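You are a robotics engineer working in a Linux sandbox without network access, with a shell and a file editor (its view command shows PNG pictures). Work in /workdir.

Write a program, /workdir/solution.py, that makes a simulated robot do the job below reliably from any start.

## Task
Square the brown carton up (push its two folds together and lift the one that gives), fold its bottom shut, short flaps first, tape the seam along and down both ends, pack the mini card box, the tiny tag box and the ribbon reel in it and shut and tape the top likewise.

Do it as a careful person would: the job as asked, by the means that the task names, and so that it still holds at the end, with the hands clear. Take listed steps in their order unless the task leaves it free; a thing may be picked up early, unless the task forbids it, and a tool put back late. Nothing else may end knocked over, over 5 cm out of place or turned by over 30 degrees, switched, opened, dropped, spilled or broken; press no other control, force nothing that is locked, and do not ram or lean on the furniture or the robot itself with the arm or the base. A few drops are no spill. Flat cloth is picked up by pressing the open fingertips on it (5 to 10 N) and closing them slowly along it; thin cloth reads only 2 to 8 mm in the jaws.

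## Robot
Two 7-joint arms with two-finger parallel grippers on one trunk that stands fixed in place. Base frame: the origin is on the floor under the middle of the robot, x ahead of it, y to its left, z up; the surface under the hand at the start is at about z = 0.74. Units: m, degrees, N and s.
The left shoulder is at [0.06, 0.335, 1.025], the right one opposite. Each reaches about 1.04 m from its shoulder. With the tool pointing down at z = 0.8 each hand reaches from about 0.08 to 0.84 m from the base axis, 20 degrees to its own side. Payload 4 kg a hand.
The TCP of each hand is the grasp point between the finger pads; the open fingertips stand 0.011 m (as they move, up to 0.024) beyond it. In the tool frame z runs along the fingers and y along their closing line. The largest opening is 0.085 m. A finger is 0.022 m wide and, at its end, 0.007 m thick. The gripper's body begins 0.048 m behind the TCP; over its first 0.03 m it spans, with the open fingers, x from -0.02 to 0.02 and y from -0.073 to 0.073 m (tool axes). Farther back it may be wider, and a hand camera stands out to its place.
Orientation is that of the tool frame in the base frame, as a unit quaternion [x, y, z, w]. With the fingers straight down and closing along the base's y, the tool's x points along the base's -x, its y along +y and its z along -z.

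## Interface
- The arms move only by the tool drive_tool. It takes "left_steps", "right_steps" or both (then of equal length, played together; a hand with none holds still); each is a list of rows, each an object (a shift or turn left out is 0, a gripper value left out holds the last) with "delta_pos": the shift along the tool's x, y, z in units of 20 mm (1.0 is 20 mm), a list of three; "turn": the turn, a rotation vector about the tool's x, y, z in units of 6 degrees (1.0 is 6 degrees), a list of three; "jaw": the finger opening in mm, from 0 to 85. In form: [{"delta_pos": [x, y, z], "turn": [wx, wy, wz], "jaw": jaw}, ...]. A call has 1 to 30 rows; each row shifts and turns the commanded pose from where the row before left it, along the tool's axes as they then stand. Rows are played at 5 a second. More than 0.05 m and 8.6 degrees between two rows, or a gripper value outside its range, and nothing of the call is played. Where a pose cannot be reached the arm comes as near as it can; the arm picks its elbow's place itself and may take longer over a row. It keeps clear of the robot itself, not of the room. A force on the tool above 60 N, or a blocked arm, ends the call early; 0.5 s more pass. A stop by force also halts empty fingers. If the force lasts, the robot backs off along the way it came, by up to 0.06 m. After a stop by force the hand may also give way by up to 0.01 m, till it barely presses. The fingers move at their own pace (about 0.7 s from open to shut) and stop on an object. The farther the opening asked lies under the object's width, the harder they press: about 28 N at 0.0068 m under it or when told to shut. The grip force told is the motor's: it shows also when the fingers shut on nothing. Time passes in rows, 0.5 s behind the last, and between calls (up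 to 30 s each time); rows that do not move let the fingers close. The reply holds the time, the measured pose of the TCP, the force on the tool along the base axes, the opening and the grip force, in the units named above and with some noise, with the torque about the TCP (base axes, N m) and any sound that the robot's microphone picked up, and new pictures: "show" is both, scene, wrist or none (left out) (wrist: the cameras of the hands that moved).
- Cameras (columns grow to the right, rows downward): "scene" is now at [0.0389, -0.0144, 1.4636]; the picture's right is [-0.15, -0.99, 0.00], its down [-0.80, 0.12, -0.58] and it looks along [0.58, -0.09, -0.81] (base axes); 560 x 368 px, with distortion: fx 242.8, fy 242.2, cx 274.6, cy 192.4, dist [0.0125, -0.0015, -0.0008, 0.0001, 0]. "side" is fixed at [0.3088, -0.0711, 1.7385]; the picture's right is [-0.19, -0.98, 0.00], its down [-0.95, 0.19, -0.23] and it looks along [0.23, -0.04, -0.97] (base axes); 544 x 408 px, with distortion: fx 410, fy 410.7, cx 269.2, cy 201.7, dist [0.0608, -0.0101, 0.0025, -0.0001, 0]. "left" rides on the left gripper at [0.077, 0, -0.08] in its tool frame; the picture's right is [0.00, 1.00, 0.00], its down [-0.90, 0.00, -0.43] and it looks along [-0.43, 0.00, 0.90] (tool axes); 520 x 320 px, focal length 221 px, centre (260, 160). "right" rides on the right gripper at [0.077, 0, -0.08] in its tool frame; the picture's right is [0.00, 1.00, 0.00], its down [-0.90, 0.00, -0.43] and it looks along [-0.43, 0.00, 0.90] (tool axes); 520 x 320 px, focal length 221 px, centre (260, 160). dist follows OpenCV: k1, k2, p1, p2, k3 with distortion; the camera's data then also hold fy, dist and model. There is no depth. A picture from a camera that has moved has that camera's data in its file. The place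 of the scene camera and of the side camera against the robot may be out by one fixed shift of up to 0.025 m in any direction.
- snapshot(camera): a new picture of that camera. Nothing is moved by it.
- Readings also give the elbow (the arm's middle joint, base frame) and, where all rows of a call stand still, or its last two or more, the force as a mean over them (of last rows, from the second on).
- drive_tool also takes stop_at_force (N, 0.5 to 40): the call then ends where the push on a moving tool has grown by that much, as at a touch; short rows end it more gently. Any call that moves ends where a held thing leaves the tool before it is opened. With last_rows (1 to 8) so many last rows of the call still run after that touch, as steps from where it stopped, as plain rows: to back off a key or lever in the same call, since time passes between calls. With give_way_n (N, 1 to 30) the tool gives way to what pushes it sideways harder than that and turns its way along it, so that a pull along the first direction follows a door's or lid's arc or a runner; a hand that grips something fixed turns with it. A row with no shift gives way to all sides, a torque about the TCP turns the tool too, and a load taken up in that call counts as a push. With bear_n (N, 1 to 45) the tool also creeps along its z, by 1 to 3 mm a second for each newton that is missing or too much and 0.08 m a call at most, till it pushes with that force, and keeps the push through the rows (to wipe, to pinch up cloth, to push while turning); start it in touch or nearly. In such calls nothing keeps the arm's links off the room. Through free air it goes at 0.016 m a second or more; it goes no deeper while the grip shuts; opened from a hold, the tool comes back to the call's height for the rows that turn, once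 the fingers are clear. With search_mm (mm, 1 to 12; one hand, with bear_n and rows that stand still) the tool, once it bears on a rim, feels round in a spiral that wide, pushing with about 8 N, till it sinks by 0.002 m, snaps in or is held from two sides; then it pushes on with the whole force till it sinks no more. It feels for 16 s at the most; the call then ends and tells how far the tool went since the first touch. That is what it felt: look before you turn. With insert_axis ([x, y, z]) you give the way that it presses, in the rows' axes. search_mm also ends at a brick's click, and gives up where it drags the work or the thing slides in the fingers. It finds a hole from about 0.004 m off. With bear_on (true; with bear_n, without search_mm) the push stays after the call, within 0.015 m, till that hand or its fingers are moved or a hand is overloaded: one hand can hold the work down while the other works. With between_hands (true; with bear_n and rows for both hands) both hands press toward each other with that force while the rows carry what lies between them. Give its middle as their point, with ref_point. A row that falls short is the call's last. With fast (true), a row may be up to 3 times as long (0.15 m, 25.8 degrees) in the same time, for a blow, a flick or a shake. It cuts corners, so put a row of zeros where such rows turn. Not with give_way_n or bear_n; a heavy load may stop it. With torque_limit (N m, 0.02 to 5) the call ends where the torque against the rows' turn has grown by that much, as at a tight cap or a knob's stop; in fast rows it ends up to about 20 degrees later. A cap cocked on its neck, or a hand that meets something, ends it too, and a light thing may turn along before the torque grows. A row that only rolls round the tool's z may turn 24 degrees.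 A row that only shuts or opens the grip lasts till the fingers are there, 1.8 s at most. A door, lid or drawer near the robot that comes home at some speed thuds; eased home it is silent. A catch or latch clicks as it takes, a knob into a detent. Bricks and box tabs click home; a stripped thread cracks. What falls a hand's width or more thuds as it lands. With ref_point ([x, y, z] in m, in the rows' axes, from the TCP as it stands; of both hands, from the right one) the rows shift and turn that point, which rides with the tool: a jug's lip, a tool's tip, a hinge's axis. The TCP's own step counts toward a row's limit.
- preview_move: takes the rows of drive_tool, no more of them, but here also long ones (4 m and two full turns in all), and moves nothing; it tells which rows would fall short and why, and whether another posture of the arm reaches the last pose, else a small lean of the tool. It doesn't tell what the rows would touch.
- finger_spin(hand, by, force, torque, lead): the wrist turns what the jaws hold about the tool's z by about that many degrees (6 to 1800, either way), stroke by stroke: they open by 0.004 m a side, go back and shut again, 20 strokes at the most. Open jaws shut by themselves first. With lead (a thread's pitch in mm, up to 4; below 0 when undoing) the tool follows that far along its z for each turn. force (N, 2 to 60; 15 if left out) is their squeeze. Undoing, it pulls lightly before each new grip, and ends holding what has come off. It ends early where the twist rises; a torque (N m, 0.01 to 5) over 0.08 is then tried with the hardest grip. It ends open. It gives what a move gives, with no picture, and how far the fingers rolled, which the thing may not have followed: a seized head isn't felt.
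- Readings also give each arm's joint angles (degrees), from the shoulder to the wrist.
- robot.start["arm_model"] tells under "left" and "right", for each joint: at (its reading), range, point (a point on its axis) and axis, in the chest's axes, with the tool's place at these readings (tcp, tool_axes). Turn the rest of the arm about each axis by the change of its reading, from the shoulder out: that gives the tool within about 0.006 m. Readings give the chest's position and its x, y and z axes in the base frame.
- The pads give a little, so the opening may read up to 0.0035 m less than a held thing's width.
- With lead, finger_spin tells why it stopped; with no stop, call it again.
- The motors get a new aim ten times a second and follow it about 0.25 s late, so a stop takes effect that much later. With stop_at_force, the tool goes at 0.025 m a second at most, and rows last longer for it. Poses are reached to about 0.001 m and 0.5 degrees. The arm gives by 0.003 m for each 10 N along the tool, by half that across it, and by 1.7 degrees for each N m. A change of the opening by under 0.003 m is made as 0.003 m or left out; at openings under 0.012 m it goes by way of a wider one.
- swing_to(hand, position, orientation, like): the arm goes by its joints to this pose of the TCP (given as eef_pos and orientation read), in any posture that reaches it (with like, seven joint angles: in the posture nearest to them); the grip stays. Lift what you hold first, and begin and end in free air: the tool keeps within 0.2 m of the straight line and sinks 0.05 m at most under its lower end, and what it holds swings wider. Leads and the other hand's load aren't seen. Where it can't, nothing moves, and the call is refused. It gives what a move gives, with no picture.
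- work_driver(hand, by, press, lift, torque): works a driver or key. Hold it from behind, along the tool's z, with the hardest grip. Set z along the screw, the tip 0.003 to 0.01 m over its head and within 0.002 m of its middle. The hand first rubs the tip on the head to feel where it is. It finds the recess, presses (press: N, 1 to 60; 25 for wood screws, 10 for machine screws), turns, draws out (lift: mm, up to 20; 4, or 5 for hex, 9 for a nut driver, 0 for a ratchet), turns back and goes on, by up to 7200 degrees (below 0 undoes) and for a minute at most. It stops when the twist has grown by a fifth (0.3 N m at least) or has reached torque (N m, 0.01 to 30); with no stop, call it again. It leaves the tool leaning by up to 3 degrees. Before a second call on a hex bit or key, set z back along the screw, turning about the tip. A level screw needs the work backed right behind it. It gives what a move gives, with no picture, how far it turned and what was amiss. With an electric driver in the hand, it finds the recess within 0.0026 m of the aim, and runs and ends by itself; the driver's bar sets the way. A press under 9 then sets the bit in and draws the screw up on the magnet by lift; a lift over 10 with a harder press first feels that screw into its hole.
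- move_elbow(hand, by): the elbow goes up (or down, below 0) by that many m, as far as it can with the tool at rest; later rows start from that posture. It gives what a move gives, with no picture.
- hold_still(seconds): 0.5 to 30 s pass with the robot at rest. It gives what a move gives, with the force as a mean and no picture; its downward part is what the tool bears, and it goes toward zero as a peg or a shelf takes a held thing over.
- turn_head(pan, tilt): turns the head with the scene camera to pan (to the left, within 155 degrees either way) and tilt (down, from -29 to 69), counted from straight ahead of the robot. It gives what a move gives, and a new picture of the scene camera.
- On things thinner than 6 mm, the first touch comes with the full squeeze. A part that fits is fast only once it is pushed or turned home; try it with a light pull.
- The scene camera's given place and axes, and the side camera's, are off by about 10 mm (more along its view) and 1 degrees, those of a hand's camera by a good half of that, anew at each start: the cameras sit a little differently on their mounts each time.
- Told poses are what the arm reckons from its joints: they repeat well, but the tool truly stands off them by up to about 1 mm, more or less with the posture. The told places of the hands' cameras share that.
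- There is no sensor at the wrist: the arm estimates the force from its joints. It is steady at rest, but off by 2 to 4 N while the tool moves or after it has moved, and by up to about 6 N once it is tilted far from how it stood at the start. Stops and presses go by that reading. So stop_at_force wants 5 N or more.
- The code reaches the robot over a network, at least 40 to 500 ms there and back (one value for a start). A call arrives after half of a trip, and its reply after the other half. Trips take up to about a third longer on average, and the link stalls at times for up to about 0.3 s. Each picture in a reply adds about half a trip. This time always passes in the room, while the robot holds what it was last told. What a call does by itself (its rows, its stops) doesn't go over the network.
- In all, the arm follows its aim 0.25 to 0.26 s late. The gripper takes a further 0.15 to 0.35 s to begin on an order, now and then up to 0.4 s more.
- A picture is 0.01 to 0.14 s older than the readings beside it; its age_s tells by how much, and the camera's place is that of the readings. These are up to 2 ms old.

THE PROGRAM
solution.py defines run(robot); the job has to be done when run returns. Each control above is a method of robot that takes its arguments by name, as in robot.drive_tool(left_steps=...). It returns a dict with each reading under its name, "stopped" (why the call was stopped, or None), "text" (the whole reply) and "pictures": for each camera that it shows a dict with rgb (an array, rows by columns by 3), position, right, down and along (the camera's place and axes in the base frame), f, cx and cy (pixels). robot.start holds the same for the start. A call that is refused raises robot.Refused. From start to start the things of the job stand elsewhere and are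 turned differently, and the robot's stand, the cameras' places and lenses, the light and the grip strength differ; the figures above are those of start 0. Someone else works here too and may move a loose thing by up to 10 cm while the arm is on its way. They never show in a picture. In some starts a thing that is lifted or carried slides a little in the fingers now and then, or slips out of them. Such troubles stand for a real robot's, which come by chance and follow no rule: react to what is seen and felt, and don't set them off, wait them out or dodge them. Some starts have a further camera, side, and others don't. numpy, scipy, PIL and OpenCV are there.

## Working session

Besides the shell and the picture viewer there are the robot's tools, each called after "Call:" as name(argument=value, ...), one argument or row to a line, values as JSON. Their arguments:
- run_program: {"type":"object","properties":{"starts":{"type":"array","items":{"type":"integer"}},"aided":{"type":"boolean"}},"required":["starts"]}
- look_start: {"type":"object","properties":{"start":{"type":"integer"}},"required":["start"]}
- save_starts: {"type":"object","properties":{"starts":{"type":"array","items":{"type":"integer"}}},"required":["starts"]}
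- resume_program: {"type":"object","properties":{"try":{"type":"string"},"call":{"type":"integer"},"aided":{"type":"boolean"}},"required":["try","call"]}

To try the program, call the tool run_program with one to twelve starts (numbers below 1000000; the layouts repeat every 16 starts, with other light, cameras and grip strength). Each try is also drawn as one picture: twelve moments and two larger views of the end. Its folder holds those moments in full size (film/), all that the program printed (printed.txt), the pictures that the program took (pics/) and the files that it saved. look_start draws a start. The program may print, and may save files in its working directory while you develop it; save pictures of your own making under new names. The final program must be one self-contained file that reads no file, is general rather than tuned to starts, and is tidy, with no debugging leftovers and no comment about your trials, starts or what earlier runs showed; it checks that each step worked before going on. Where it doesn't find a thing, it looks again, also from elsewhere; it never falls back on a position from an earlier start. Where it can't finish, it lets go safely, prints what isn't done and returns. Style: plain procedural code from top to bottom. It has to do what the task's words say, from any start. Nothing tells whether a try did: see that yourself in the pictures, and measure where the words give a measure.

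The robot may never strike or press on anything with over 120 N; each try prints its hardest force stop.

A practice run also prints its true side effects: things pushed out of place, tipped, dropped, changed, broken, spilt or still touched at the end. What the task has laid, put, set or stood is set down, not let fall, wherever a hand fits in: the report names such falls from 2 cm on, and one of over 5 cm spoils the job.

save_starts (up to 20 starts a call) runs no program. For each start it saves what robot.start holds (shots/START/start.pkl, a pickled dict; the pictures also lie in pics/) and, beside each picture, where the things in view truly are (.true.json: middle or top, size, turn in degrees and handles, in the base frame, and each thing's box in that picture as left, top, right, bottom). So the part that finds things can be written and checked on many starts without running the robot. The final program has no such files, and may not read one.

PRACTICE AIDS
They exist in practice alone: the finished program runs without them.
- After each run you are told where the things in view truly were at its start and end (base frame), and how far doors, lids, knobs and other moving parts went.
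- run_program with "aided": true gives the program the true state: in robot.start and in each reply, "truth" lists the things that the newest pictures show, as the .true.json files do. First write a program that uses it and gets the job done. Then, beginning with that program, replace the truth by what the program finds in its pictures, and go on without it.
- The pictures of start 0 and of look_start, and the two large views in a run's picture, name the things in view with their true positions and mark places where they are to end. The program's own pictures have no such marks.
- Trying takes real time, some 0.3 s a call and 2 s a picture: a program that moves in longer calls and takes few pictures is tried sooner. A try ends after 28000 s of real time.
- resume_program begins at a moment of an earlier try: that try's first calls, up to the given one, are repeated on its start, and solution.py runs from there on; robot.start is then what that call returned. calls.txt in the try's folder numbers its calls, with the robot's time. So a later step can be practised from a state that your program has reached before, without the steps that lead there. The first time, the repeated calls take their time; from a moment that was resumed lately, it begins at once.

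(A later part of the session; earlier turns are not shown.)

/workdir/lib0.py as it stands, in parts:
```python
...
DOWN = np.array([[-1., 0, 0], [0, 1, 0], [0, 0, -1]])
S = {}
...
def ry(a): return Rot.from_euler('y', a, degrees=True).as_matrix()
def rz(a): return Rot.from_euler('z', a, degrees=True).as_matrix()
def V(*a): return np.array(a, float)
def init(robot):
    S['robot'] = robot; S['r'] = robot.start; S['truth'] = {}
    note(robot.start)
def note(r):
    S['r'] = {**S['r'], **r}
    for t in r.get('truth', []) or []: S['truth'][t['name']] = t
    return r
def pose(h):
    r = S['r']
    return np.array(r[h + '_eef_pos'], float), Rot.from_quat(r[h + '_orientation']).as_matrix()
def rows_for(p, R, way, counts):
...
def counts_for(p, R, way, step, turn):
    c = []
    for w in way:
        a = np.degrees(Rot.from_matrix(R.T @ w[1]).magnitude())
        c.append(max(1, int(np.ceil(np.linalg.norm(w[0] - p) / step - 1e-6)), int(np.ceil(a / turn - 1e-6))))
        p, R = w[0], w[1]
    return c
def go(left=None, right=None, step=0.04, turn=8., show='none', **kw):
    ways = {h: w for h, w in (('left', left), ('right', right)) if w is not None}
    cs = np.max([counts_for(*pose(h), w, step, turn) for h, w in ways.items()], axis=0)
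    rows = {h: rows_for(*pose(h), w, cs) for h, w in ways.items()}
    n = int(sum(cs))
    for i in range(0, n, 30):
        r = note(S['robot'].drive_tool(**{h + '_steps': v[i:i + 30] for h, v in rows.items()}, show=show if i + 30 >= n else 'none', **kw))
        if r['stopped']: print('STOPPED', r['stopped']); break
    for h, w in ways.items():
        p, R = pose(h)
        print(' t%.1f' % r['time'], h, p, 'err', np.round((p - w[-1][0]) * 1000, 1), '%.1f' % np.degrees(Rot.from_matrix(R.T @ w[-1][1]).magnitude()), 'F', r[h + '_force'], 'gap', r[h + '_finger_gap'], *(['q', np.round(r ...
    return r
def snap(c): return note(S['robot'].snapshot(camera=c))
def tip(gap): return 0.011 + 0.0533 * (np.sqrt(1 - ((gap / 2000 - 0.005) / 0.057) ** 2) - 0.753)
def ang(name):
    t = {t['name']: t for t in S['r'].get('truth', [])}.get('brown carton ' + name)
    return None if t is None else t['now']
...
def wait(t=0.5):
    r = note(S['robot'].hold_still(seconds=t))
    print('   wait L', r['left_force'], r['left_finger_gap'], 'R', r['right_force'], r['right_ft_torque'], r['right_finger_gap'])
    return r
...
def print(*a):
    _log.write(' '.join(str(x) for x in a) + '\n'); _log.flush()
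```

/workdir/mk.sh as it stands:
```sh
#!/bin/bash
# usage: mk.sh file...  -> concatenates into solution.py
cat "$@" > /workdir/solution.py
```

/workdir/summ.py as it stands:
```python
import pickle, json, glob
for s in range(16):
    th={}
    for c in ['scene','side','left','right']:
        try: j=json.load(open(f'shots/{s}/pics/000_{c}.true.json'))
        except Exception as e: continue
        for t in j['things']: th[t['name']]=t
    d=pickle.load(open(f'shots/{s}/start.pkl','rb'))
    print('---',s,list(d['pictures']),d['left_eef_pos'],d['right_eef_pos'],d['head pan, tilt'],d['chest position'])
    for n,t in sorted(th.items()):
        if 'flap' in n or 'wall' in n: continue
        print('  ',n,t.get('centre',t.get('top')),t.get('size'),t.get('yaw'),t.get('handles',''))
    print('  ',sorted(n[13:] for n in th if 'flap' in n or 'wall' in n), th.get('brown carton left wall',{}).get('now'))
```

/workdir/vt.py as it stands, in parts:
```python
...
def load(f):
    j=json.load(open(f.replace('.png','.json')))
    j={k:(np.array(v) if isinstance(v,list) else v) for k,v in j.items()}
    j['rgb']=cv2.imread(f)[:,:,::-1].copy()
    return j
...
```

View /workdir/start0/pics/000_scene.png

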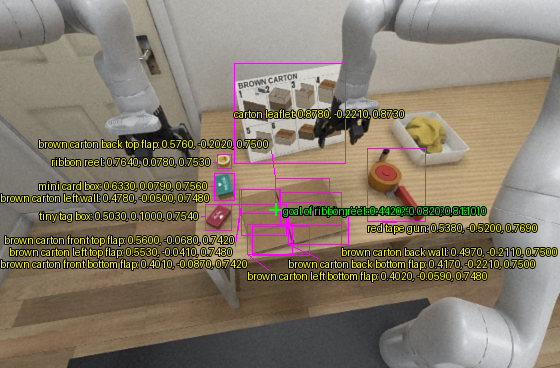

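```bash
cd /workdir; python3 summ.py | head -130; ls runs/012_start0 runs/012_start0/*; python3 -c "
import pickle,json
d=pickle.load(open('shots/0/start.pkl','rb'))
print(json.dumps(d['arm_model'])[:1500])
print(json.dumps(json.load(open('shots/0/pics/000_scene.true.json')))[:4500])"
```

```text
--- 0 ['scene', 'right', 'left', 'side'] [0.5148, 0.1741, 1.0267] [0.5595, -0.2827, 0.9825] [-8.6, 54.4] [0.0001, -0.0001, 1.0247]
   brown carton [0.481, -0.077, 0.742] [0.19, 0.091, 0.004] -83.0 
   brown carton inside [0.442, -0.082, 0.811] [0.178, 0.123] -83.0 
   carton leaflet [0.878, -0.221, 0.873] [0.42, 0.193, 0.265] -81.0 
   mini card box [0.633, 0.079, 0.756] [0.09, 0.055, 0.032] 9.0 
   red tape gun [0.538, -0.52, 0.769] [0.307, 0.125, 0.058] 5.0 [[0.447, -0.545, 0.769]]
   ribbon reel [0.764, 0.078, 0.753] [0.052, 0.052, 0.026] -167.0 
   tiny tag box [0.503, 0.1, 0.754] [0.075, 0.05, 0.028] 144.0 
   ['back bottom flap', 'back top flap', 'back wall', 'front bottom flap', 'front top flap', 'left bottom flap', 'left top flap', 'left wall'] 2.0
--- 1 ['scene', 'right', 'left', 'side'] [0.4884, 0.2369, 1.0053] [0.5082, -0.1931, 1.0484] [-1.6, 56.5] [0.0001, 0.0, 1.0249]
   brown carton [0.572, -0.017, 0.742] [0.19, 0.091, 0.004] -87.0 
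   brown carton inside [0.532, -0.019, 0.811] [0.178, 0.123] -87.0 
   carton leaflet [0.872, -0.04, 0.873] [0.42, 0.193, 0.265] -103.0 
   mini card box [0.491, 0.163, 0.756] [0.09, 0.055, 0.032] 138.0 
   red tape gun [0.539, -0.456, 0.769] [0.307, 0.125, 0.058] -25.0 [[0.447, -0.432, 0.769]]
   ribbon reel [0.677, 0.122, 0.753] [0.052, 0.052, 0.026] 163.0 
   tiny tag box [0.384, 0.0, 0.754] [0.075, 0.05, 0.028] 97.0 
   ['back bottom flap', 'back top flap', 'back wall', 'front bottom flap', 'front top flap', 'left bottom flap', 'left top flap', 'left wall'] 2.0
--- 2 ['scene', 'right', 'left', 'side'] [0.498, 0.2171, 1.0637] [0.5145, -0.1755, 1.0114] [-8.1, 60.6] [0.0001, 0.0, 1.0246]
   brown carton [0.425, -0.061, 0.742] [0.19, 0.091, 0.004] -102.0 
   brown carton inside [0.387, -0.053, 0.811] [0.178, 0.123] -102.0 
   carton leaflet [0.793, -0.14, 0.873] [0.42, 0.193, 0.265] -88.0 
   mini card box [0.477, 0.156, 0.756] [0.09, 0.055, 0.032] -95.0 
   red tape gun [0.462, -0.389, 0.769] [0.307, 0.125, 0.058] 16.0 [[0.376, -0.432, 0.769]]
   ribbon reel [0.593, 0.057, 0.753] [0.052, 0.052, 0.026] -128.0 
   tiny tag box [0.382, 0.114, 0.754] [0.075, 0.05, 0.028] 128.0 
   ['back bottom flap', 'back top flap', 'back wall', 'front bottom flap', 'front top flap', 'left bottom flap', 'left top flap', 'left wall'] 2.0
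--- 3 ['scene', 'right', 'left', 'side'] [0.426, 0.1734, 1.0671] [0.4144, -0.198, 1.0755] [-4.4, 53.5] [0.0001, 0.0001, 1.0247]
   brown carton [0.522, -0.14, 0.742] [0.19, 0.091, 0.004] -103.0 
   brown carton inside [0.483, -0.132, 0.811] [0.178, 0.123] -103.0 
   mini card box [0.583, 0.125, 0.756] [0.09, 0.055, 0.032] -124.0 
   red tape gun [0.511, -0.479, 0.769] [0.307, 0.125, 0.058] 0.0 [[0.417, -0.497, 0.769]]
   ribbon reel [0.68, 0.147, 0.753] [0.052, 0.052, 0.026] 22.0 
   tiny tag box [0.589, 0.014, 0.754] [0.075, 0.05, 0.028] 173.0 
   ['back bottom flap', 'back top flap', 'back wall', 'front bottom flap', 'front top flap', 'left bottom flap', 'left top flap', 'left wall'] 2.0
--- 4 ['scene', 'right', 'left', 'side'] [0.538, 0.0753, 1.0297] [0.4644, -0.2821, 1.0148] [-13.1, 60.2] [-0.0, 0.0001, 1.0247]
   brown carton [0.496, -0.151, 0.742] [0.19, 0.091, 0.004] -90.0 
   brown carton inside [0.456, -0.151, 0.811] [0.178, 0.123] -90.0 
   carton leaflet [0.823, -0.16, 0.873] [0.42, 0.193, 0.265] -88.0 
   mini card box [0.635, 0.071, 0.756] [0.09, 0.055, 0.032] 21.0 
   red tape gun [0.448, -0.507, 0.769] [0.307, 0.125, 0.058] 23.0 [[0.368, -0.56, 0.769]]
   ribbon reel [0.493, 0.04, 0.753] [0.052, 0.052, 0.026] -120.0 
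   tiny tag box [0.327, 0.001, 0.754] [0.075, 0.05, 0.028] -179.0 
   ['back bottom flap', 'back top flap', 'back wall', 'front bottom flap', 'front top flap', 'left bottom flap', 'left top flap', 'left wall'] 2.0
--- 5 ['scene', 'right', 'left', 'side'] [0.5401, 0.0606, 1.0712] [0.4669, -0.2789, 1.0658] [-9.0, 56.1] [0.0, -0.0001, 1.0247]
   brown carton [0.559, -0.2, 0.742] [0.19, 0.091, 0.004] -96.0 
   brown carton inside [0.519, -0.195, 0.811] [0.178, 0.123] -96.0 
   mini card box [0.574, 0.035, 0.756] [0.09, 0.055, 0.032] 119.0 
   red tape gun [0.552, -0.499, 0.769] [0.307, 0.125, 0.058] -16.0 [[0.458, -0.49, 0.769]]
   ribbon reel [0.376, -0.049, 0.753] [0.052, 0.052, 0.026] -87.0 
   tiny tag box [0.694, 0.056, 0.754] [0.075, 0.05, 0.028] -52.0 
   ['back bottom flap', 'back top flap', 'back wall', 'front bottom flap', 'front top flap', 'left bottom flap', 'left top flap', 'left wall'] 2.0
--- 6 ['scene', 'right', 'left', 'side'] [0.3744, 0.0426, 1.0242] [0.4931, -0.3799, 0.9887] [-7.4, 56.8] [-0.0001, 0.0001, 1.0249]
   brown carton [0.523, -0.221, 0.742] [0.19, 0.091, 0.004] -106.0 
   brown carton inside [0.485, -0.21, 0.811] [0.178, 0.123] -106.0 
   carton leaflet [0.868, -0.227, 0.873] [0.42, 0.193, 0.265] -80.0 
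   mini card box [0.501, 0.018, 0.756] [0.09, 0.055, 0.032] 145.0 
   red tape gun [0.612, -0.534, 0.769] [0.307, 0.125, 0.058] -2.0 [[0.518, -0.549, 0.769]]
   ribbon reel [0.638, -0.084, 0.753] [0.052, 0.052, 0.026] 81.0 
   tiny tag box [0.38, -0.046, 0.754] [0.075, 0.05, 0.028] 50.0 
   ['back bottom flap', 'back top flap', 'back wall', 'front bottom flap', 'front top flap', 'left bottom flap', 'left top flap', 'left wall'] 2.0
--- 7 ['scene', 'right', 'left', 'side'] [0.4969, 0.2197, 1.034] [0.5398, -0.319, 1.0011] [-1.9, 61.4] [-0.0001, 0.0001, 1.0248]
   brown carton [0.41, -0.111, 0.742] [0.19, 0.091, 0.004] -85.0 
   brown carton inside [0.371, -0.114, 0.811] [0.178, 0.123] -85.0 
   carton leaflet [0.699, -0.041, 0.873] [0.42, 0.193, 0.265] -94.0 
   mini card box [0.454, 0.067, 0.756] [0.09, 0.055, 0.032] 16.0 
   red tape gun [0.411, -0.478, 0.769] [0.307, 0.125, 0.058] -19.0 [[0.317, -0.464, 0.769]]
   ribbon reel [0.526, 0.162, 0.753] [0.052, 0.052, 0.026] -142.0 
   tiny tag box [0.328, 0.102, 0.754] [0.075, 0.05, 0.028] 166.0 
   ['back bottom flap', 'back top flap', 'back wall', 'front bottom flap', 'front top flap', 'left bottom flap', 'left top flap', 'left wall'] 2.0
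--- 8 ['scene', 'right', 'left', 'side'] [0.481, 0.2522, 1.029] [0.4557, -0.0599, 0.9957] [30.4, 60.4] [0.0002, 0.0001, 1.0247]
   brown carton [0.427, 0.005, 0.742] [0.19, 0.091, 0.004] -97.0 
   brown carton inside [0.388, 0.01, 0.811] [0.178, 0.123] -97.0 
   carton leaflet [0.82, -0.035, 0.873] [0.42, 0.193, 0.265] -78.0 
   mini card box [0.566, 0.17, 0.756] [0.09, 0.055, 0.032] -73.0 
   red tape gun [0.497, -0.329, 0.769] [0.307, 0.125, 0.058] 17.0 [[0.413, -0.373, 0.769]]
   ribbon reel [0.29, 0.118, 0.753] [0.052, 0.052, 0.026] -162.0 
   tiny tag box [0.295, 0.215, 0.754] [0.075, 0.05, 0.028] 57.0 
   ['back bottom flap', 'back top flap', 'back wall', 'front bottom flap', 'front top flap', 'left bottom flap', 'left top flap', 'left wall'] 2.0
--- 9 ['scene', 'right', 'left', 'side'] [0.4434, 0.121, 1.063] [0.5, -0.2126, 1.0155] [2.2, 53.2] [0.0001, 0.0001, 1.0248]
   brown carton [0.585, -0.118, 0.742] [0.19, 0.091, 0.004] -74.0 
   brown carton inside [0.547, -0.129, 0.811] [0.178, 0.123] -74.0 
   carton leaflet [0.88, -0.256, 0.873] [0.42, 0.193, 0.265] -92.0 
   mini card box [0.732, 0.092, 0.756] [0.09, 0.055, 0.032] 111.0 
   red tape gun [0.559, -0.508, 0.769] [0.307, 0.125, 0.058] 15.0 [[0.473, -0.549, 0.769]]
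   ribbon reel [0.613, 0.058, 0.753] [0.052, 0.052, 0.026] 65.0 
   tiny tag box [0.433, 0.109, 0.754] [0.075, 0.05, 0.028] 42.0 
   ['back bottom flap', 'back top flap', 'back wall', 'front bottom flap', 'front top flap', 'left bottom flap', 'left top flap', 'left wall'] 2.0
--- 10 ['scene', 'right', 'left', 'side'] [0.454, 0.0727, 1.056] [0.5518, -0.2981, 0.9824] [-9.3, 59.8] [0.0001, -0.0001, 1.0248]
   brown carton [0.35, -0.141, 0.742] [0.19, 0.091, 0.004] -105.0 
   brown carton inside [0.311, -0.131, 0.811] [0.178, 0.123] -105.0 
   carton leaflet [0.702, -0.2, 0.873] [0.42, 0.193, 0.265] -85.0 
   mini card box [0.457, 0.054, 0.756] [0.09, 0.055, 0.032] 99.0 
   red tape gun [0.402, -0.506, 0.769] [0.307, 0.125, 0.058] 13.0 [[0.315, -0.544, 0.769]]
   ribbon reel [0.627, 0.103, 0.753] [0.052, 0.052, 0.026] 5.0 
   tiny tag box [0.327, 0.035, 0.754] [0.075, 0.05, 0.028] 113.0 
   ['back bottom flap', 'back top flap', 'back wall', 'front bottom flap', 'front top flap', 'left bottom flap', 'left top flap', 'left wall'] 2.0
--- 11 ['scene', 'right', 'left', 'side'] [0.4484, 0.1027, 1.0719] [0.5391, -0.3207, 1.005] [-14.1, 55.4] [0.0, 0.0001, 1.0251]
   brown carton [0.502, -0.164, 0.742] [0.19, 0.091, 0.004] -100.0 
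   brown carton inside [0.463, -0.157, 0.811] [0.178, 0.123] -100.0 
   carton leaflet [0.83, -0.191, 0.873] [0.42, 0.193, 0.265] -83.0 
   mini card box [0.521, 0.003, 0.756] [0.09, 0.055, 0.032] -85.0 
   red tape gun [0.571, -0.515, 0.769] [0.307, 0.125, 0.058] -5.0 [[0.476, -0.524, 0.769]]
   ribbon reel [0.635, -0.028, 0.753] [0.052, 0.052, 0.026] 131.0 
   tiny tag box [0.622, 0.082, 0.754] [0.075, 0.05, 0.028] -178.0 
   ['back bottom flap', 'back top flap', 'back wall', 'front bottom flap', 'front top flap', 'left bottom flap', 'left top flap', 'left wall'] 2.0
--- 12 ['scene', 'right', 'left', 'side'] [0.4428, 0.1256, 1.0776] [0.4774, -0.2595, 1.0099] [-4.1, 58.3] [0.0001, -0.0, 1.0247]
   brown carton [0.467, -0.086, 0.742] [0.19, 0.091, 0.004] -20.0 
   brown carton inside [0.453, -0.124, 0.811] [0.178, 0.123] -20.0 
   mini card box [0.54, 0.098, 0.756] [0.09, 0.055, 0.032] 113.0 
   red tape gun [0.557, -0.462, 0.769] [0.307, 0.125, 0.058] -17.0 [[0.462, -0.45, 0.769]]
   ribbon reel [0.652, 0.126, 0.753] [0.052, 0.052, 0.026] 51.0 
   tiny tag box [0.347, 0.106, 0.754] [0.075, 0.05, 0.028] 89.0 
   ['back bottom flap', 'back top flap', 'back wall', 'front bottom flap', 'front top flap', 'left bottom flap', 'left top flap', 'left wall'] 2.0
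--- 13 ['scene', 'right', 'left', 'side'] [0.5105, 0.1868, 0.9816] [0.5396, -0.2812, 0.9895] [-21.9, 55.2] [0.0001, -0.0, 1.0246]
   brown carton [0.512, -0.137, 0.742] [0.19, 0.091, 0.004] -98.0 
   brown carton inside [0.473, -0.131, 0.811] [0.178, 0.123] -98.0 
   carton leaflet [0.906, -0.134, 0.873] [0.42, 0.193, 0.265] -83.0 
   mini card box [0.558, 0.03, 0.756] [0.09, 0.055, 0.032] 176.0 
   red tape gun [0.534, -0.513, 0.769] [0.307, 0.125, 0.058] 1.0 [[0.441, -0.532, 0.769]]
   ribbon reel [0.703, 0.001, 0.753] [0.052, 0.052, 0.026] 137.0 
   tiny tag box [0.43, 0.05, 0.754] [0.075, 0.05, 0.028] -133.0 
   ['back bottom flap', 'back top flap', 'back wall', 'front bottom flap', 'front top flap', 'left bottom flap', 'left top flap', 'left wall'] 2.0
--- 14 ['scene', 'right', 'left', 'side'] [0.5283, 0.1275, 1.0249] [0.5071, -0.369, 0.9857] [-12.4, 60.2] [0.0001, -0.0001, 1.0249]
   brown carton [0.431, -0.161, 0.742] [0.19, 0.091, 0.004] -21.0 
   brown carton inside [0.417, -0.198, 0.811] [0.178, 0.123] -21.0 
   carton leaflet [0.792, -0.284, 0.873] [0.42, 0.193, 0.265] -87.0 
   mini card box [0.616, 0.067, 0.756] [0.09, 0.055, 0.032] 98.0 
   red tape gun [0.51, -0.546, 0.769] [0.307, 0.125, 0.058] 8.0 [[0.419, -0.576, 0.769]]
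   ribbon reel [0.451, 0.032, 0.753] [0.052, 0.052, 0.026] 25.0 
runs/012_start0/calls.txt
runs/012_start0/film.png
runs/012_start0/log.txt
runs/012_start0/printed.txt
runs/012_start0/solution.py

runs/012_start0:
calls.txt
film
film.png
log.txt
pics
printed.txt
solution.py

runs/012_start0/film:
00_0s.png
01_7s.png
02_12s.png
03_18s.png
04_24s.png
05_25s.png
06_25s.png
07_31s.png
08_37s.png
09_44s.png
10_48s.png
11_48s.png

runs/012_start0/pics:
000_left.json
000_left.png
000_right.json
000_right.png
000_scene.json
000_scene.png
000_side.json
000_side.png
005_scene.json
005_scene.png
018_scene.json
018_scene.png
032_scene.json
032_scene.png
{"left": {"at": [2.69, 26.9, -25.93, 77.91, 11.68, 77.81, 151.36], "range": [[-175.0, 175.0], [-126.0, 126.0], [-175.0, 175.0], [2.0, 145.0], [-175.0, 175.0], [-117.0, 117.0], [-175.0, 175.0]], "point": [[0.06, 0.33, -0.1284], [0.0603, 0.3354, 0.0], [0.1556, 0.3373, 0.1876], [0.248, 0.3272, 0.3765], [0.424, 0.224, 0.3338], [0.5148, 0.1742, 0.3114], [0.5148, 0.174, 0.144]], "axis": [[0.0, 0.0, -1.0], [0.0469, 0.9989, 0.0], [0.4519, -0.0212, 0.8918], [0.4317, 0.88, -0.1978], [0.858, -0.4684, -0.211], [0.4792, 0.8777, 0.0001], [0.0002, 0.0, -1.0]], "slides": [false, false, false, false, false, false, false], "tcp": [0.5148, 0.174, 0.0019], "tool_axes": [[-1.0, -0.0001, -0.0002], [-0.0001, 1.0, 0.0], [0.0002, 0.0, -1.0]]}, "right": {"at": [-26.63, 42.41, -61.88, 78.33, 37.09, 80.62, 145.52], "range": [[-175.0, 175.0], [-126.0, 126.0], [-175.0, 175.0], [2.0, 145.0], [-175.0, 175.0], [-117.0, 117.0], [-175.0, 175.0]], "point": [[0.06, -0.33, -0.1284], [0.0576, -0.3348, 0.0], [0.1816, -0.4041, 0.1553], [0.306, -0.4632, 0.3145], [0.4733, -0.3423, 0.2845], [0.5594, -0.283, 0.2673], [0.5595, -0.2829, 0.0999]], "axis": [[0.0, 0.0, 1.0], [0.4483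, 0.8939, 0.0], [-0.6029, 0.3023, -0.7383], [-0.3707, 0.7133, 0.5948], [-0.8138, -0.5581, 0.162], [-0.5656, 0.8247, -0.0004], [-0.001, -0.0002, 1.0]], "slides": [false, false, false, false, false, false, false], "tcp": [0.5596, -0.2828, -0.0422], "tool_axes": [[-1.0, 0.0006, -0.001], [0.0006, 1.0, 0.0002], [0.001, 0.0002, -1.0]]}}
{"time_s": 0.0, "things": [{"name": "brown carton", "centre": [0.481, -0.077, 0.742], "size": [0.19, 0.091, 0.004], "yaw": -83.0, "tilt": 0, "foot_top_z": [0.74, 0.743]}, {"name": "mini card box", "centre": [0.633, 0.079, 0.756], "size": [0.09, 0.055, 0.032], "yaw": 9.0, "tilt": 0, "foot_top_z": [0.74, 0.772], "box": [214, 173, 234, 200]}, {"name": "brown carton inside", "top": [0.442, -0.082, 0.811], "size": [0.178, 0.123], "yaw": -83.0}, {"name": "tiny tag box", "centre": [0.503, 0.1, 0.754], "size": [0.075, 0.05, 0.028], "yaw": 144.0, "tilt": 0, "foot_top_z": [0.74, 0.768], "box": [205, 204, 231, 230]}, {"name": "ribbon reel", "centre": [0.764, 0.078, 0.753], "size": [0.052, 0.052, 0.026], "yaw": -167.0, "tilt": 0, "foot_top_z": [0.74, 0.766], "box": [217, 154, 231, 168]}, {"name": "brown carton back top flap", "centre": [0.576, -0.202, 0.75], "handles": [[0.602, -0.199, 0.75]], "moves": "turns", "axis": [-0.12, 0.99, 0.0], "pivot": [0.542, -0.206, 0.75], "now": 0.0, "shut_open": [90.0, 0.0], "box": [275, 178, 329, 202]}, {"name": "brown carton back wall", "centre": [0.497, -0.211, 0.75], "moves": "turns", "axis": [-0.99, -0.12, 0.0], "pivot": [0.508, -0.306, 0.748], "now": 178.0, "shut_open": [90.0, 0.0], "box": [280, 192, 341, 225]}, {"name": "brown carton back bottom flap", "centre": [0.417, -0.221, 0.75], "handles": [[0.395, -0.254, 0.75]], "moves": "turns", "axis": [0.12, -0.99, 0.0], "pivot": [0.451, -0.217, 0.75], "now": 0.0, "shut_open":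 [90.0, 0.0], "box": [288, 212, 348, 244]}, {"name": "red tape gun", "centre": [0.538, -0.52, 0.769], "size": [0.307, 0.125, 0.058], "yaw": 5.0, "tilt": 0, "foot_top_z": [0.74, 0.798], "handles": [[0.447, -0.545, 0.769]], "box": [367, 148, 425, 221]}, {"name": "brown carton front top flap", "centre": [0.56, -0.068, 0.742], "handles": [[0.586, -0.065, 0.742]], "moves": "turns", "axis": [0.12, -0.99, 0.0], "pivot": [0.526, -0.072, 0.742], "now": 0.0, "shut_open": [90.0, 0.0], "box": [241, 189, 280, 204]}, {"name": "brown carton left top flap", "centre": [0.553, -0.041, 0.748], "handles": [[0.579, -0.038, 0.748]], "moves": "turns", "axis": [-0.12, 0.99, -0.03], "pivot": [0.519, -0.045, 0.748], "now": 0.0, "shut_open": [90.0, 0.0], "box": [239, 189, 279, 213]}, {"name": "brown carton left wall", "centre": [0.478, -0.05, 0.748], "moves": "turns", "axis": [-0.99, -0.12, 0.0], "pivot": [0.486, -0.117, 0.749], "now": 2.0, "shut_open": [90.0, 0.0], "box": [241, 204, 286, 235]}, {"name": "brown carton front bottom flap", "centre": [0.401, -0.087, 0.742], "handles": [[0.372, -0.059, 0.742]], "moves": "turns", "axis": [-0.12, 0.99, 0.0], "pivot": [0.436, -0.083, 0.742], "now": 0.0, "shut_open": [90.0, 0.0], "box": [252, 226, 309, 255]}, {"name": "carton leaflet", "centre": [0.878, -0.221, 0.873], "size": [0.42, 0.193, 0.265], "yaw": -81.0, "tilt": 0, "foot_top_z": [0.74, 1.005], "box": [234, 63, 345, 163]}, {"name": "brown carton left bottom flap", "centre": [0.402, -0.059, 0.748], "handles": [[0.379, -0.083, 0.749]], "moves": "turns", "axis": [0.12, -0.99, 0.03], "pivot": [0.436, -0.055, 0.748], "now": 0.0, "shut_open": [90.0, 0.0], "box": [247, 224, 292, 254]}]}
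```

```bash
cd /workdir; cat runs/012_start0/log.txt | cut -c1-170 | grep -v "^ t.*left" | head -70; cat runs/012_start0/calls.txt | head -40 | cut -c1-100
```

```text
 t8.3 right [ 0.5125 -0.3336  0.8788] err [-0.   0.3 -0.2] 0.3 F [1.0, 2.0, -0.3] gap 0.0504
 t9.5 right [ 0.5118 -0.3343  0.7791] err [-0.7 -0.4  0.1] 0.4 F [1.2, 2.4, 0.6] gap 0.0504
 t12.1 right [ 0.5122 -0.3175  0.7679] err [ 2.  -2.5  0.9] 0.4 F [1.1, -3.8, -0.6] gap 0.0504
>> sq FL [-1.4, 1.1, 5.4] FR [1.1, -3.8, -0.6] 2.0 [0.481, -0.076, 0.742] 0 -83.0
 t13.1 right [ 0.5098 -0.3155  0.7712] err [-0.1 -2.8 -0.3] 0.7 F [2.4, -7.6, 0.4] gap 0.0504
>> th 4 FL [-1.6, 3.6, 5.6] FR [2.4, -7.6, 0.4] 2.0 [0.48, -0.074, 0.743] 1 -84.0
 t14.2 right [ 0.5106 -0.3134  0.781 ] err [ 0.9 -2.6  0.6] 0.2 F [2.5, -9.9, -1.1] gap 0.0504
>> th 8 FL [-1.2, 5.9, 5.6] FR [2.5, -9.9, -1.1] 2.0 [0.48, -0.072, 0.746] 2 -83.0
 t15.2 right [ 0.5102 -0.3101  0.7893] err [ 0.7 -0.9  0.1] 0.3 F [3.5, -12.2, 0.3] gap 0.0504
>> th 12 FL [-1.8, 8.0, 6.3] FR [3.5, -12.2, 0.3] 11.2 [0.48, -0.071, 0.742] 0 -83.0
 t16.8 right [ 0.5104 -0.3156  0.8082] err [ 0.3 -1.3  1.2] 0.5 F [4.1, -12.8, 2.8] gap 0.0508
>> th 20 FL [-3.1, 17.7, 6.5] FR [4.1, -12.8, 2.8] 19.6 [0.482, -0.082, 0.742] 0 -84.0
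 t18.1 right [ 0.5122 -0.3161  0.8293] err [ 2.  -1.4  1.8] 0.4 F [5.0, -15.6, 7.7] gap 0.0512
>> th 30 FL [-3.9, 20.9, 5.9] FR [5.0, -15.6, 7.7] 29.6 [0.484, -0.092, 0.742] 0 -83.0
 t19.9 right [ 0.5117 -0.3157  0.8584] err [ 1.4 -0.2  3.9] 0.5 F [6.0, -16.5, 12.7] gap 0.0512
>> th 45 FL [-4.1, 22.8, 3.2] FR [6.0, -16.5, 12.7] 45.4 [0.486, -0.114, 0.742] 0 -83.0
 t21.3 right [ 0.5117 -0.3151  0.8812] err [1.2 2.4 4.3] 0.6 F [5.1, -12.5, 21.5] gap 0.0519
>> th 60 FL [-7.1, 23.4, 0.0] FR [5.1, -12.5, 21.5] 62.5 [0.49, -0.145, 0.742] 1 -83.0
 t22.5 right [ 0.5124 -0.3155  0.8899] err [1.8 2.4 3.3] 0.7 F [5.1, -9.5, 28.3] gap 0.0528
>> th 70 FL [-5.0, 19.5, 1.8] FR [5.1, -9.5, 28.3] 73.5 [0.493, -0.167, 0.744] 1 -83.0
 t24.3 right [ 0.5115 -0.3154  0.8957] err [0.9 3.1 3.2] 0.4 F [4.1, -5.1, 32.6] gap 0.0524
>> th 80 FL [-4.7, 16.5, 0.5] FR [4.1, -5.1, 32.6] 85.8 [0.495, -0.191, 0.746] 3 -83.0
 t25.4 right [ 0.5116 -0.3187  0.8969] err [0.9 0.3 2.4] 0.3 F [4.3, -5.9, 38.4] gap 0.0532
>> th 90 FL [-5.5, 18.4, 2.8] FR [4.3, -5.9, 38.4] 93.4 [0.498, -0.212, 0.746] 3 -84.0
>> left off FL [0.8, -2.9, 3.1] FR [4.0, 0.2, 38.1] 92.4 [0.497, -0.212, 0.742] 0 -83.0
 t29.8 right [ 0.5074 -0.2872  0.8951] err [-0.2  6.1 -0.2] 0.8 F [4.1, 8.1, 35.4] gap 0.0528
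>> over 100 FL [1.0, -2.3, 3.5] FR [4.1, 8.1, 35.4] 103.2 [0.497, -0.213, 0.742] 0 -83.0
 t30.9 right [ 0.5044 -0.2667  0.8891] err [-0.4  4.4 -0.2] 0.7 F [5.2, 12.7, 35.8] gap 0.0528
>> over 110 FL [0.9, -2.3, 3.5] FR [5.2, 12.7, 35.8] 112.6 [0.497, -0.213, 0.742] 0 -83.0
STOPPED stopped in row 3 (right hand): the held thing left the tool; the commanded pose is now the measured one
 t32.1 right [ 0.4933 -0.2711  0.8654] err [ -8.8 -21.9 -15.8] 2.8 F [0.7, 0.9, 0.7] gap 0.0489
>> over 120 FL [0.8, -3.5, 3.3] FR [0.7, 0.9, 0.7] 134.3 [0.49, -0.259, 0.742] 0 -85.0
 t33.8 right [ 0.4997 -0.2296  0.8676] err [-0.1  0.5 -0.1] 0.5 F [0.5, 1.2, 0.4] gap 0.0484
>> over 130 FL [0.9, -3.6, 3.3] FR [0.5, 1.2, 0.4] 132.9 [0.496, -0.222, 0.742] 0 -78.0
 t35.7 right [ 0.5004 -0.2172  0.8624] err [ 2.6 -3.6 11.3] 0.5 F [-0.5, -7.3, 23.0] gap 0.0524
>> over 140 FL [1.1, -3.7, 3.3] FR [-0.5, -7.3, 23.0] 135.1 [0.498, -0.213, 0.742] 0 -78.0
STOPPED stopped in row 5 (right hand): the force on the tool passed its limit at 66 N (the readings are from after the stop); the commanded pose is now the measured one
 t37.1 right [ 0.5024 -0.2125  0.8625] err [  6.3 -12.3  30.7] 1.0 F [0.3, 1.4, 5.7] gap 0.0517
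>> over 150 FL [1.7, -2.3, 2.7] FR [0.3, 1.4, 5.7] 135.0 [0.497, -0.211, 0.742] 0 -78.0
 t45.8 right [ 0.5206 -0.4062  0.8677] err [-0.7 -1.3 -3.1] 0.2 F [0.2, 1.5, -0.9] gap 0.0489
>> back FL [2.0, -2.2, 2.6] FR [0.2, 1.5, -0.9] 52.5 [0.489, -0.217, 0.751] 6 -80.0
   wait L [2.0, -2.2, 2.6] 0.0491 R [0.4, 1.5, -0.7] [-0.24, 0.35, 0.03] 0.0489
>> back FL [2.0, -2.2, 2.6] FR [0.4, 1.5, -0.7] 52.5 [0.489, -0.217, 0.751] 5 -80.0
1 6.6 s drive_tool
2 8.3 s drive_tool
3 9.5 s drive_tool
4 12.1 s drive_tool
5 13.1 s drive_tool
6 14.2 s drive_tool
7 15.2 s drive_tool
8 16.8 s drive_tool
9 18.1 s drive_tool
10 19.9 s drive_tool
11 21.3 s drive_tool
12 22.5 s drive_tool
13 24.3 s drive_tool
14 25.4 s drive_tool
15 25.5 s snapshot
16 28.6 s drive_tool
17 29.8 s drive_tool
18 30.9 s drive_tool
19 32.1 s drive_tool
20 33.8 s drive_tool
21 35.7 s drive_tool
22 37.1 s drive_tool
23 43.6 s drive_tool
24 45.8 s drive_tool
25 48.4 s hold_still
26 48.4 s snapshot
```

```bash
cd /workdir; cat > sq.py <<'EOF'

def square(top=128):
    Z = V(0, 0, 1)
    c = S['truth']['brown carton']; yaw = c['yaw']
    X = rz(yaw)[:, 0]
    O = V(*c['centre'][:2], 0.74) - 0.095 * X
    def L(x, t, z=None):
        R = rz(yaw) @ ry(-t) @ DOWN
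        z = 0.0012 + 0.022 * np.sin(np.radians(t)) if z is None else z
        return (O + x * X + z * Z - R[:, 2] * tip(50) + R[:, 0] * 0.011, R, 50)
    def H(x, z, t=8):
        R = rz(yaw) @ ry(t) @ DOWN
        return (O + x * X + z * Z - R[:, 2] * tip(50) - R[:, 0] * 0.011, R, 50)
    def st(s):
        r = S['r']; c = S['truth']['brown carton']
        print('>>', s, 'FL', r['left_force'], 'FR', r['right_force'], ang('left wall'), 'b %.4f' % ((V(*c['centre']) - O) @ X - 0.095), c['centre'][2], c['tilt'], c['yaw'])
    p = L(-0.01, 6, 0.2)[0]
    go(left=[(p, rz(140) @ DOWN), L(-0.01, 6, 0.12)], right=[H(0.34, 0.2), H(0.34, 0.12)])
    go(left=[L(-0.01, 6, 0.02)], right=[H(0.34, 0.02)])
    go(left=[L(-0.006, 6), L(0.0015, 6)], right=[H(0.335, 0.008), H(0.321, 0.008)], step=0.004, show='scene'); st('sq')
    def arc(th, b, pre, t=8):
        a = np.radians(th); r = 0.135 - pre
        return H(b + 0.19 + r * np.cos(a), 0.0035 + r * np.sin(a), t)
    for th, pre in [(4, 0.006), (8, 0.007), (12, 0.007)]:
        go(right=[arc(th, 0, pre)], step=0.005); st('th %d' % th)
    for th, tl, pre, dl in [(20, 6, 0.004, 0), (30, 6, 0.003, 0.001), (45, 6, 0.001, 0.002), (60, 10, -0.001, 0.003), (70, 16, -0.003, 0.003), (80, 20, -0.004, 0.003), (90, 22, -0.005, 0.003)]:
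        b = 0.135 * (1 - np.cos(np.radians(th)))
        xl = b - 0.003 * np.sin(np.radians(th)) * (1 if th < 60 else 0.7) - dl
        go(left=[L(xl + 0.0015, tl)], right=[arc(th, b, pre)], step=0.008, turn=5); st('th %d' % th)
    snap('scene')
    go(left=[L(b - 0.03, 22), L(b - 0.06, 20, 0.1), L(b - 0.2, 20, 0.22)]); st('left off')
    for th in (100, 110, 120, top):
        go(right=[arc(th, b, -0.006, 8)], step=0.008, turn=5); st('over %d' % th)
    p, R = pose('right')
    go(right=[(p + 0.05 * Z, R)], step=0.004); st('up')
    go(right=[(p + 0.15 * Z, R)]); st('up')
    wait(2); snap('scene'); st('rest')
    wait(20); snap('scene'); st('rest')
EOF
cat > e5.py <<'EOF'

def run(robot):
    init(robot)
    square(128)
EOF
./mk.sh lib0.py sq.py e5.py
```

```text
(no output)
```

Call:
run_program(
  starts=[0],
  aided=true,
)

```text
start 0: the program ran to its end; ended at 59 s after 26 calls; force stops 0; side effects: none; picture: runs/013_start0/film.png
truly, at the start (base frame, m): brown carton middle [0.481, -0.077, 0.742], turned -83.0 degrees; mini card box middle [0.633, 0.079, 0.756], turned 9.0 degrees; brown carton inside top [0.442, -0.082, 0.811], turned -83.0 degrees; tiny tag box middle [0.503, 0.1, 0.754], turned 144.0 degrees; ribbon reel middle [0.764, 0.078, 0.753], turned -167.0 degrees; brown carton back top flap middle [0.576, -0.202, 0.75], turned to 0.0 degrees (shut 90.0, open 0.0); brown carton back wall middle [0.497, -0.211, 0.75], turned to 178.0 degrees (shut 90.0, open 0.0); brown carton back bottom flap middle [0.417, -0.221, 0.75], turned to 0.0 degrees (shut 90.0, open 0.0); red tape gun middle [0.538, -0.52, 0.769], turned 5.0 degrees; brown carton front top flap middle [0.56, -0.068, 0.742], turned to 0.0 degrees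 (shut 90.0, open 0.0); brown carton left top flap middle [0.553, -0.041, 0.748], turned to 0.0 degrees (shut 90.0, open 0.0); brown carton left wall middle [0.478, -0.05, 0.748], turned to 2.0 degrees (shut 90.0, open 0.0); brown carton front bottom flap middle [0.401, -0.087, 0.742], turned to 0.0 degrees (shut 90.0, open 0.0); carton leaflet middle [0.878, -0.221, 0.873], turned -81.0 degrees; brown carton left bottom flap middle [0.402, -0.059, 0.748], turned to 0.0 degrees (shut 90.0, open 0.0)
truly, at the end (base frame, m): brown carton middle [0.481, -0.078, 0.742], turned -83.0 degrees; mini card box middle [0.633, 0.079, 0.756], turned 9.0 degrees; brown carton inside top [0.441, -0.083, 0.811], turned -83.0 degrees; tiny tag box middle [0.503, 0.1, 0.754], turned 144.0 degrees; ribbon reel middle [0.764, 0.078, 0.753], turned -167.0 degrees; brown carton back wall middle [0.494, -0.193, 0.815], turned to 148.9 degrees (shut 90.0, open 0.0); brown carton back top flap middle [0.574, -0.183, 0.815], turned to 0.0 degrees (shut 90.0, open 0.0); brown carton back bottom flap middle [0.415, -0.203, 0.815], turned to -0.0 degrees (shut 90.0, open 0.0); brown carton left wall middle [0.476, -0.04, 0.78], turned to 31.1 degrees (shut 90.0, open 0.0); brown carton left top flap middle [0.552, -0.031, 0.78], turned to 0.0 degrees (shut 90.0, open 0.0); brown carton left bottom flap middle [0.4, -0.05, 0.78], turned to 0.0 degrees (shut 90.0, open 0.0); brown carton right bottom flap middle [0.423, -0.24, 0.777], turned to -0.1 degrees (shut 90.0, open 0.0); brown carton front top flap middle [0.56, -0.069, 0.742], turned to -0.0 degrees (shut 90.0, open 0.0); brown carton front bottom flap middle [0.401, -0.088, 0.742], turned to 0.1 degrees (shut 90.0, open 0.0); red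 tape gun middle [0.538, -0.52, 0.769], turned 5.0 degrees; carton leaflet middle [0.878, -0.221, 0.873], turned -81.0 degrees
truly, parts that move: brown carton back top flap turns from 90 (shut) to 0 (open) degrees: 0 at the start, 0 to 0 on the way, 0 at the end; brown carton back wall turns from 90 (shut) to 0 (open) degrees: 178 at the start, 88.9 to 178 on the way, 148.9 at the end; brown carton back bottom flap turns from 90 (shut) to 0 (open) degrees: 0 at the start, 0 to 0 on the way, -0 at the end; brown carton front top flap turns from 90 (shut) to 0 (open) degrees: 0 at the start, 0 to 0 on the way, -0 at the end; brown carton left top flap turns from 90 (shut) to 0 (open) degrees: 0 at the start, 0 to 0 on the way, 0 at the end; brown carton left wall turns from 90 (shut) to 0 (open) degrees: 2 at the start, 2 to 91.1 on the way, 31.1 at the end; brown carton front bottom flap turns from 90 (shut) to 0 (open) degrees: 0 at the start, 0 to 0.2 on the way, 0.1 at the end; brown carton left bottom flap turns from 90 (shut) to 0 (open) degrees: 0 at the start, 0 to 0 on the way, 0 at the end
```

```bash
cd /workdir; grep -E ">>|STOP" $(ls -d runs/*/ | tail -1)log.txt | cut -c1-150
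```

```text
>> sq FL [-1.1, 1.1, 3.7] FR [0.6, -3.3, -1.0] 2.0 b -0.0011 0.742 0 -83.0
>> th 4 FL [-1.7, 4.1, 4.9] FR [2.4, -6.7, -0.1] 2.0 b -0.0031 0.743 1 -83.0
>> th 8 FL [-1.9, 6.9, 5.3] FR [3.2, -10.6, -0.7] 2.0 b -0.0052 0.746 2 -83.0
>> th 12 FL [-2.1, 8.1, 5.9] FR [2.7, -13.8, 0.9] 2.0 b -0.0062 0.749 4 -83.0
>> th 20 FL [-1.6, 15.5, 1.9] FR [3.0, -12.2, 3.4] 20.2 b 0.0050 0.742 0 -83.0
>> th 30 FL [-2.1, 15.7, 1.6] FR [3.5, -11.9, 5.5] 30.5 b 0.0160 0.742 0 -83.0
>> th 45 FL [-1.8, 10.1, 1.1] FR [0.9, -14.0, 12.2] 47.0 b 0.0392 0.743 1 -83.0
>> th 60 FL [-1.0, 9.9, 1.0] FR [1.6, -7.9, 9.6] 61.8 b 0.0664 0.744 1 -83.0
>> th 70 FL [-1.9, 7.1, 1.9] FR [2.1, -2.4, 6.3] 73.3 b 0.0894 0.746 2 -83.0
>> th 80 FL [-0.7, 0.8, 1.0] FR [1.8, -1.2, 0.4] 84.2 b 0.1136 0.747 3 -83.0
>> th 90 FL [-0.2, 1.6, 2.2] FR [1.2, -0.6, 0.7] 91.1 b 0.1330 0.748 2 -83.0
>> left off FL [-0.1, -2.3, 2.0] FR [-0.1, 1.0, 0.2] 31.1 b 0.0010 0.742 0 -83.0
>> over 100 FL [-0.2, -2.3, 2.0] FR [1.0, 0.6, 0.0] 31.1 b 0.0010 0.742 0 -83.0
>> over 110 FL [-0.2, -2.3, 2.0] FR [-0.6, -1.1, -0.3] 31.1 b 0.0010 0.742 0 -83.0
>> over 120 FL [-0.2, -2.3, 2.0] FR [1.5, 0.8, 0.3] 31.1 b 0.0010 0.742 0 -83.0
>> over 128 FL [-0.2, -2.4, 2.1] FR [0.5, 0.6, 0.0] 31.1 b 0.0010 0.742 0 -83.0
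>> up FL [-0.2, -2.4, 2.1] FR [0.6, 2.2, -0.1] 31.1 b 0.0010 0.742 0 -83.0
>> up FL [-0.5, -2.1, 2.7] FR [-0.7, 0.2, -1.3] 31.1 b 0.0010 0.742 0 -83.0
>> rest FL [-0.4, -2.2, 2.7] FR [-0.4, 0.1, -0.7] 31.1 b 0.0010 0.742 0 -83.0
>> rest FL [-0.3, -2.1, 2.8] FR [-0.5, 0.1, -0.6] 31.1 b 0.0010 0.742 0 -83.0
```

```bash
cd /workdir; python3 - <<'EOF'
s=open('lib0.py').read()
s=s.replace("""    note(robot.start)
""","""    note(robot.start)
    S['cmd'] = {h: pose(h) for h in ('left', 'right')}
""")
s=s.replace("""    cs = np.max([counts_for(*pose(h), w, step, turn) for h, w in ways.items()], axis=0)
    rows = {h: rows_for(*pose(h), w, cs) for h, w in ways.items()}
""","""    cs = np.max([counts_for(*S['cmd'][h], w, step, turn) for h, w in ways.items()], axis=0)
    rows = {h: rows_for(*S['cmd'][h], w, cs) for h, w in ways.items()}
""")
s=s.replace("""    for h, w in ways.items():
        p, R = pose(h)
""","""    for h, w in ways.items():
        S['cmd'][h] = pose(h) if r['stopped'] else w[-1][:2]
        p, R = pose(h)
""")
open('lib0.py','w').write(s)
s=open('sq.py').read()
s=s.replace("[(4, 0.006), (8, 0.007), (12, 0.007)]","[(4, 0.008), (8, 0.012), (12, 0.015), (16, 0.015)]")
s=s.replace("[(20, 6, 0.004, 0), (30, 6, 0.003, 0.001), (45, 6, 0.001, 0.002), (60, 10, -0.001, 0.003), (70, 16, -0.003, 0.003), (80, 20, -0.004, 0.003), (90, 22, -0.005, 0.003)]",
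 "[(22, 6, 0.011, 0), (30, 6, 0.010, 0), (45, 6, 0.008, 0), (60, 10, 0.007, 0), (70, 16, 0.006, 0), (80, 20, 0.006, 0), (90, 22, 0.006, 0)]")
s=s.replace("for th in (100, 110, 120, top):\n        go(right=[arc(th, b, -0.006, 8)]","for th, pre in ((100, 0.004), (110, 0.002), (115, 0), (top, -0.002)):\n        go(right=[arc(th, b, pre, 8)]")
open('sq.py','w').write(s)
EOF
sed -i 's/square(128)/square(120)/' e5.py; ./mk.sh lib0.py sq.py e5.py
```

```text
(no output)
```

Call:
run_program(
  starts=[0],
  aided=true,
)

```text
start 0: the program ran to its end; ended at 59 s after 27 calls; force stops 0; side effects: none; picture: runs/014_start0/film.png
truly, at the start (base frame, m): brown carton middle [0.481, -0.077, 0.742], turned -83.0 degrees; mini card box middle [0.633, 0.079, 0.756], turned 9.0 degrees; brown carton inside top [0.442, -0.082, 0.811], turned -83.0 degrees; tiny tag box middle [0.503, 0.1, 0.754], turned 144.0 degrees; ribbon reel middle [0.764, 0.078, 0.753], turned -167.0 degrees; brown carton back top flap middle [0.576, -0.202, 0.75], turned to 0.0 degrees (shut 90.0, open 0.0); brown carton back wall middle [0.497, -0.211, 0.75], turned to 178.0 degrees (shut 90.0, open 0.0); brown carton back bottom flap middle [0.417, -0.221, 0.75], turned to 0.0 degrees (shut 90.0, open 0.0); red tape gun middle [0.538, -0.52, 0.769], turned 5.0 degrees; brown carton front top flap middle [0.56, -0.068, 0.742], turned to 0.0 degrees (shut 90.0, open 0.0); brown carton left top flap middle [0.553, -0.041, 0.748], turned to 0.0 degrees (shut 90.0, open 0.0); brown carton left wall middle [0.478, -0.05, 0.748], turned to 2.0 degrees (shut 90.0, open 0.0); brown carton front bottom flap middle [0.401, -0.087, 0.742], turned to 0.0 degrees (shut 90.0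, open 0.0); carton leaflet middle [0.878, -0.221, 0.873], turned -81.0 degrees; brown carton left bottom flap middle [0.402, -0.059, 0.748], turned to 0.0 degrees (shut 90.0, open 0.0)
truly, at the end (base frame, m): brown carton middle [0.488, -0.134, 0.742], turned -83.0 degrees; mini card box middle [0.633, 0.079, 0.756], turned 9.0 degrees; brown carton inside top [0.448, -0.139, 0.811], turned -83.0 degrees; tiny tag box middle [0.503, 0.1, 0.754], turned 144.0 degrees; ribbon reel middle [0.764, 0.078, 0.753], turned -167.0 degrees; brown carton back wall middle [0.495, -0.196, 0.865], turned to 117.6 degrees (shut 90.0, open 0.0); brown carton back top flap middle [0.575, -0.186, 0.865], turned to 0.0 degrees (shut 90.0, open 0.0); brown carton back bottom flap middle [0.416, -0.206, 0.865], turned to 0.0 degrees (shut 90.0, open 0.0); brown carton left wall middle [0.48, -0.069, 0.804], turned to 62.4 degrees (shut 90.0, open 0.0); brown carton right top flap middle [0.579, -0.252, 0.803], turned to -0.0 degrees (shut 90.0, open 0.0); brown carton right bottom flap middle [0.428, -0.271, 0.803], turned to -0.0 degrees (shut 90.0, open 0.0); brown carton left top flap middle [0.555, -0.06, 0.804], turned to 0.0 degrees (shut 90.0, open 0.0); brown carton left bottom flap middle [0.404, -0.079, 0.804], turned to 0.0 degrees (shut 90.0, open 0.0); brown carton front top flap middle [0.567, -0.125, 0.742], turned to 0.1 degrees (shut 90.0, open 0.0); brown carton front bottom flap middle [0.408, -0.144, 0.742], turned to 0.1 degrees (shut 90.0, open 0.0); red tape gun middle [0.538, -0.52, 0.769], turned 5.0 degrees
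truly, parts that move: brown carton back top flap turns from 90 (shut) to 0 (open) degrees: 0 at the start, 0 to 0 on the way, 0 at the end; brown carton back wall turns from 90 (shut) to 0 (open) degrees: 178 at the start, 60.6 to 178 on the way, 117.6 at the end; brown carton back bottom flap turns from 90 (shut) to 0 (open) degrees: 0 at the start, 0 to 0 on the way, 0 at the end; brown carton front top flap turns from 90 (shut) to 0 (open) degrees: 0 at the start, 0 to 0.1 on the way, 0.1 at the end; brown carton left top flap turns from 90 (shut) to 0 (open) degrees: 0 at the start, 0 to 0 on the way, 0 at the end; brown carton left wall turns from 90 (shut) to 0 (open) degrees: 2 at the start, 2 to 119.4 on the way, 62.4 at the end; brown carton front bottom flap turns from 90 (shut) to 0 (open) degrees: 0 at the start, 0 to 0.1 on the way, 0.1 at the end; brown carton left bottom flap turns from 90 (shut) to 0 (open) degrees: 0 at the start, 0 to 0 on the way, 0 at the end
```

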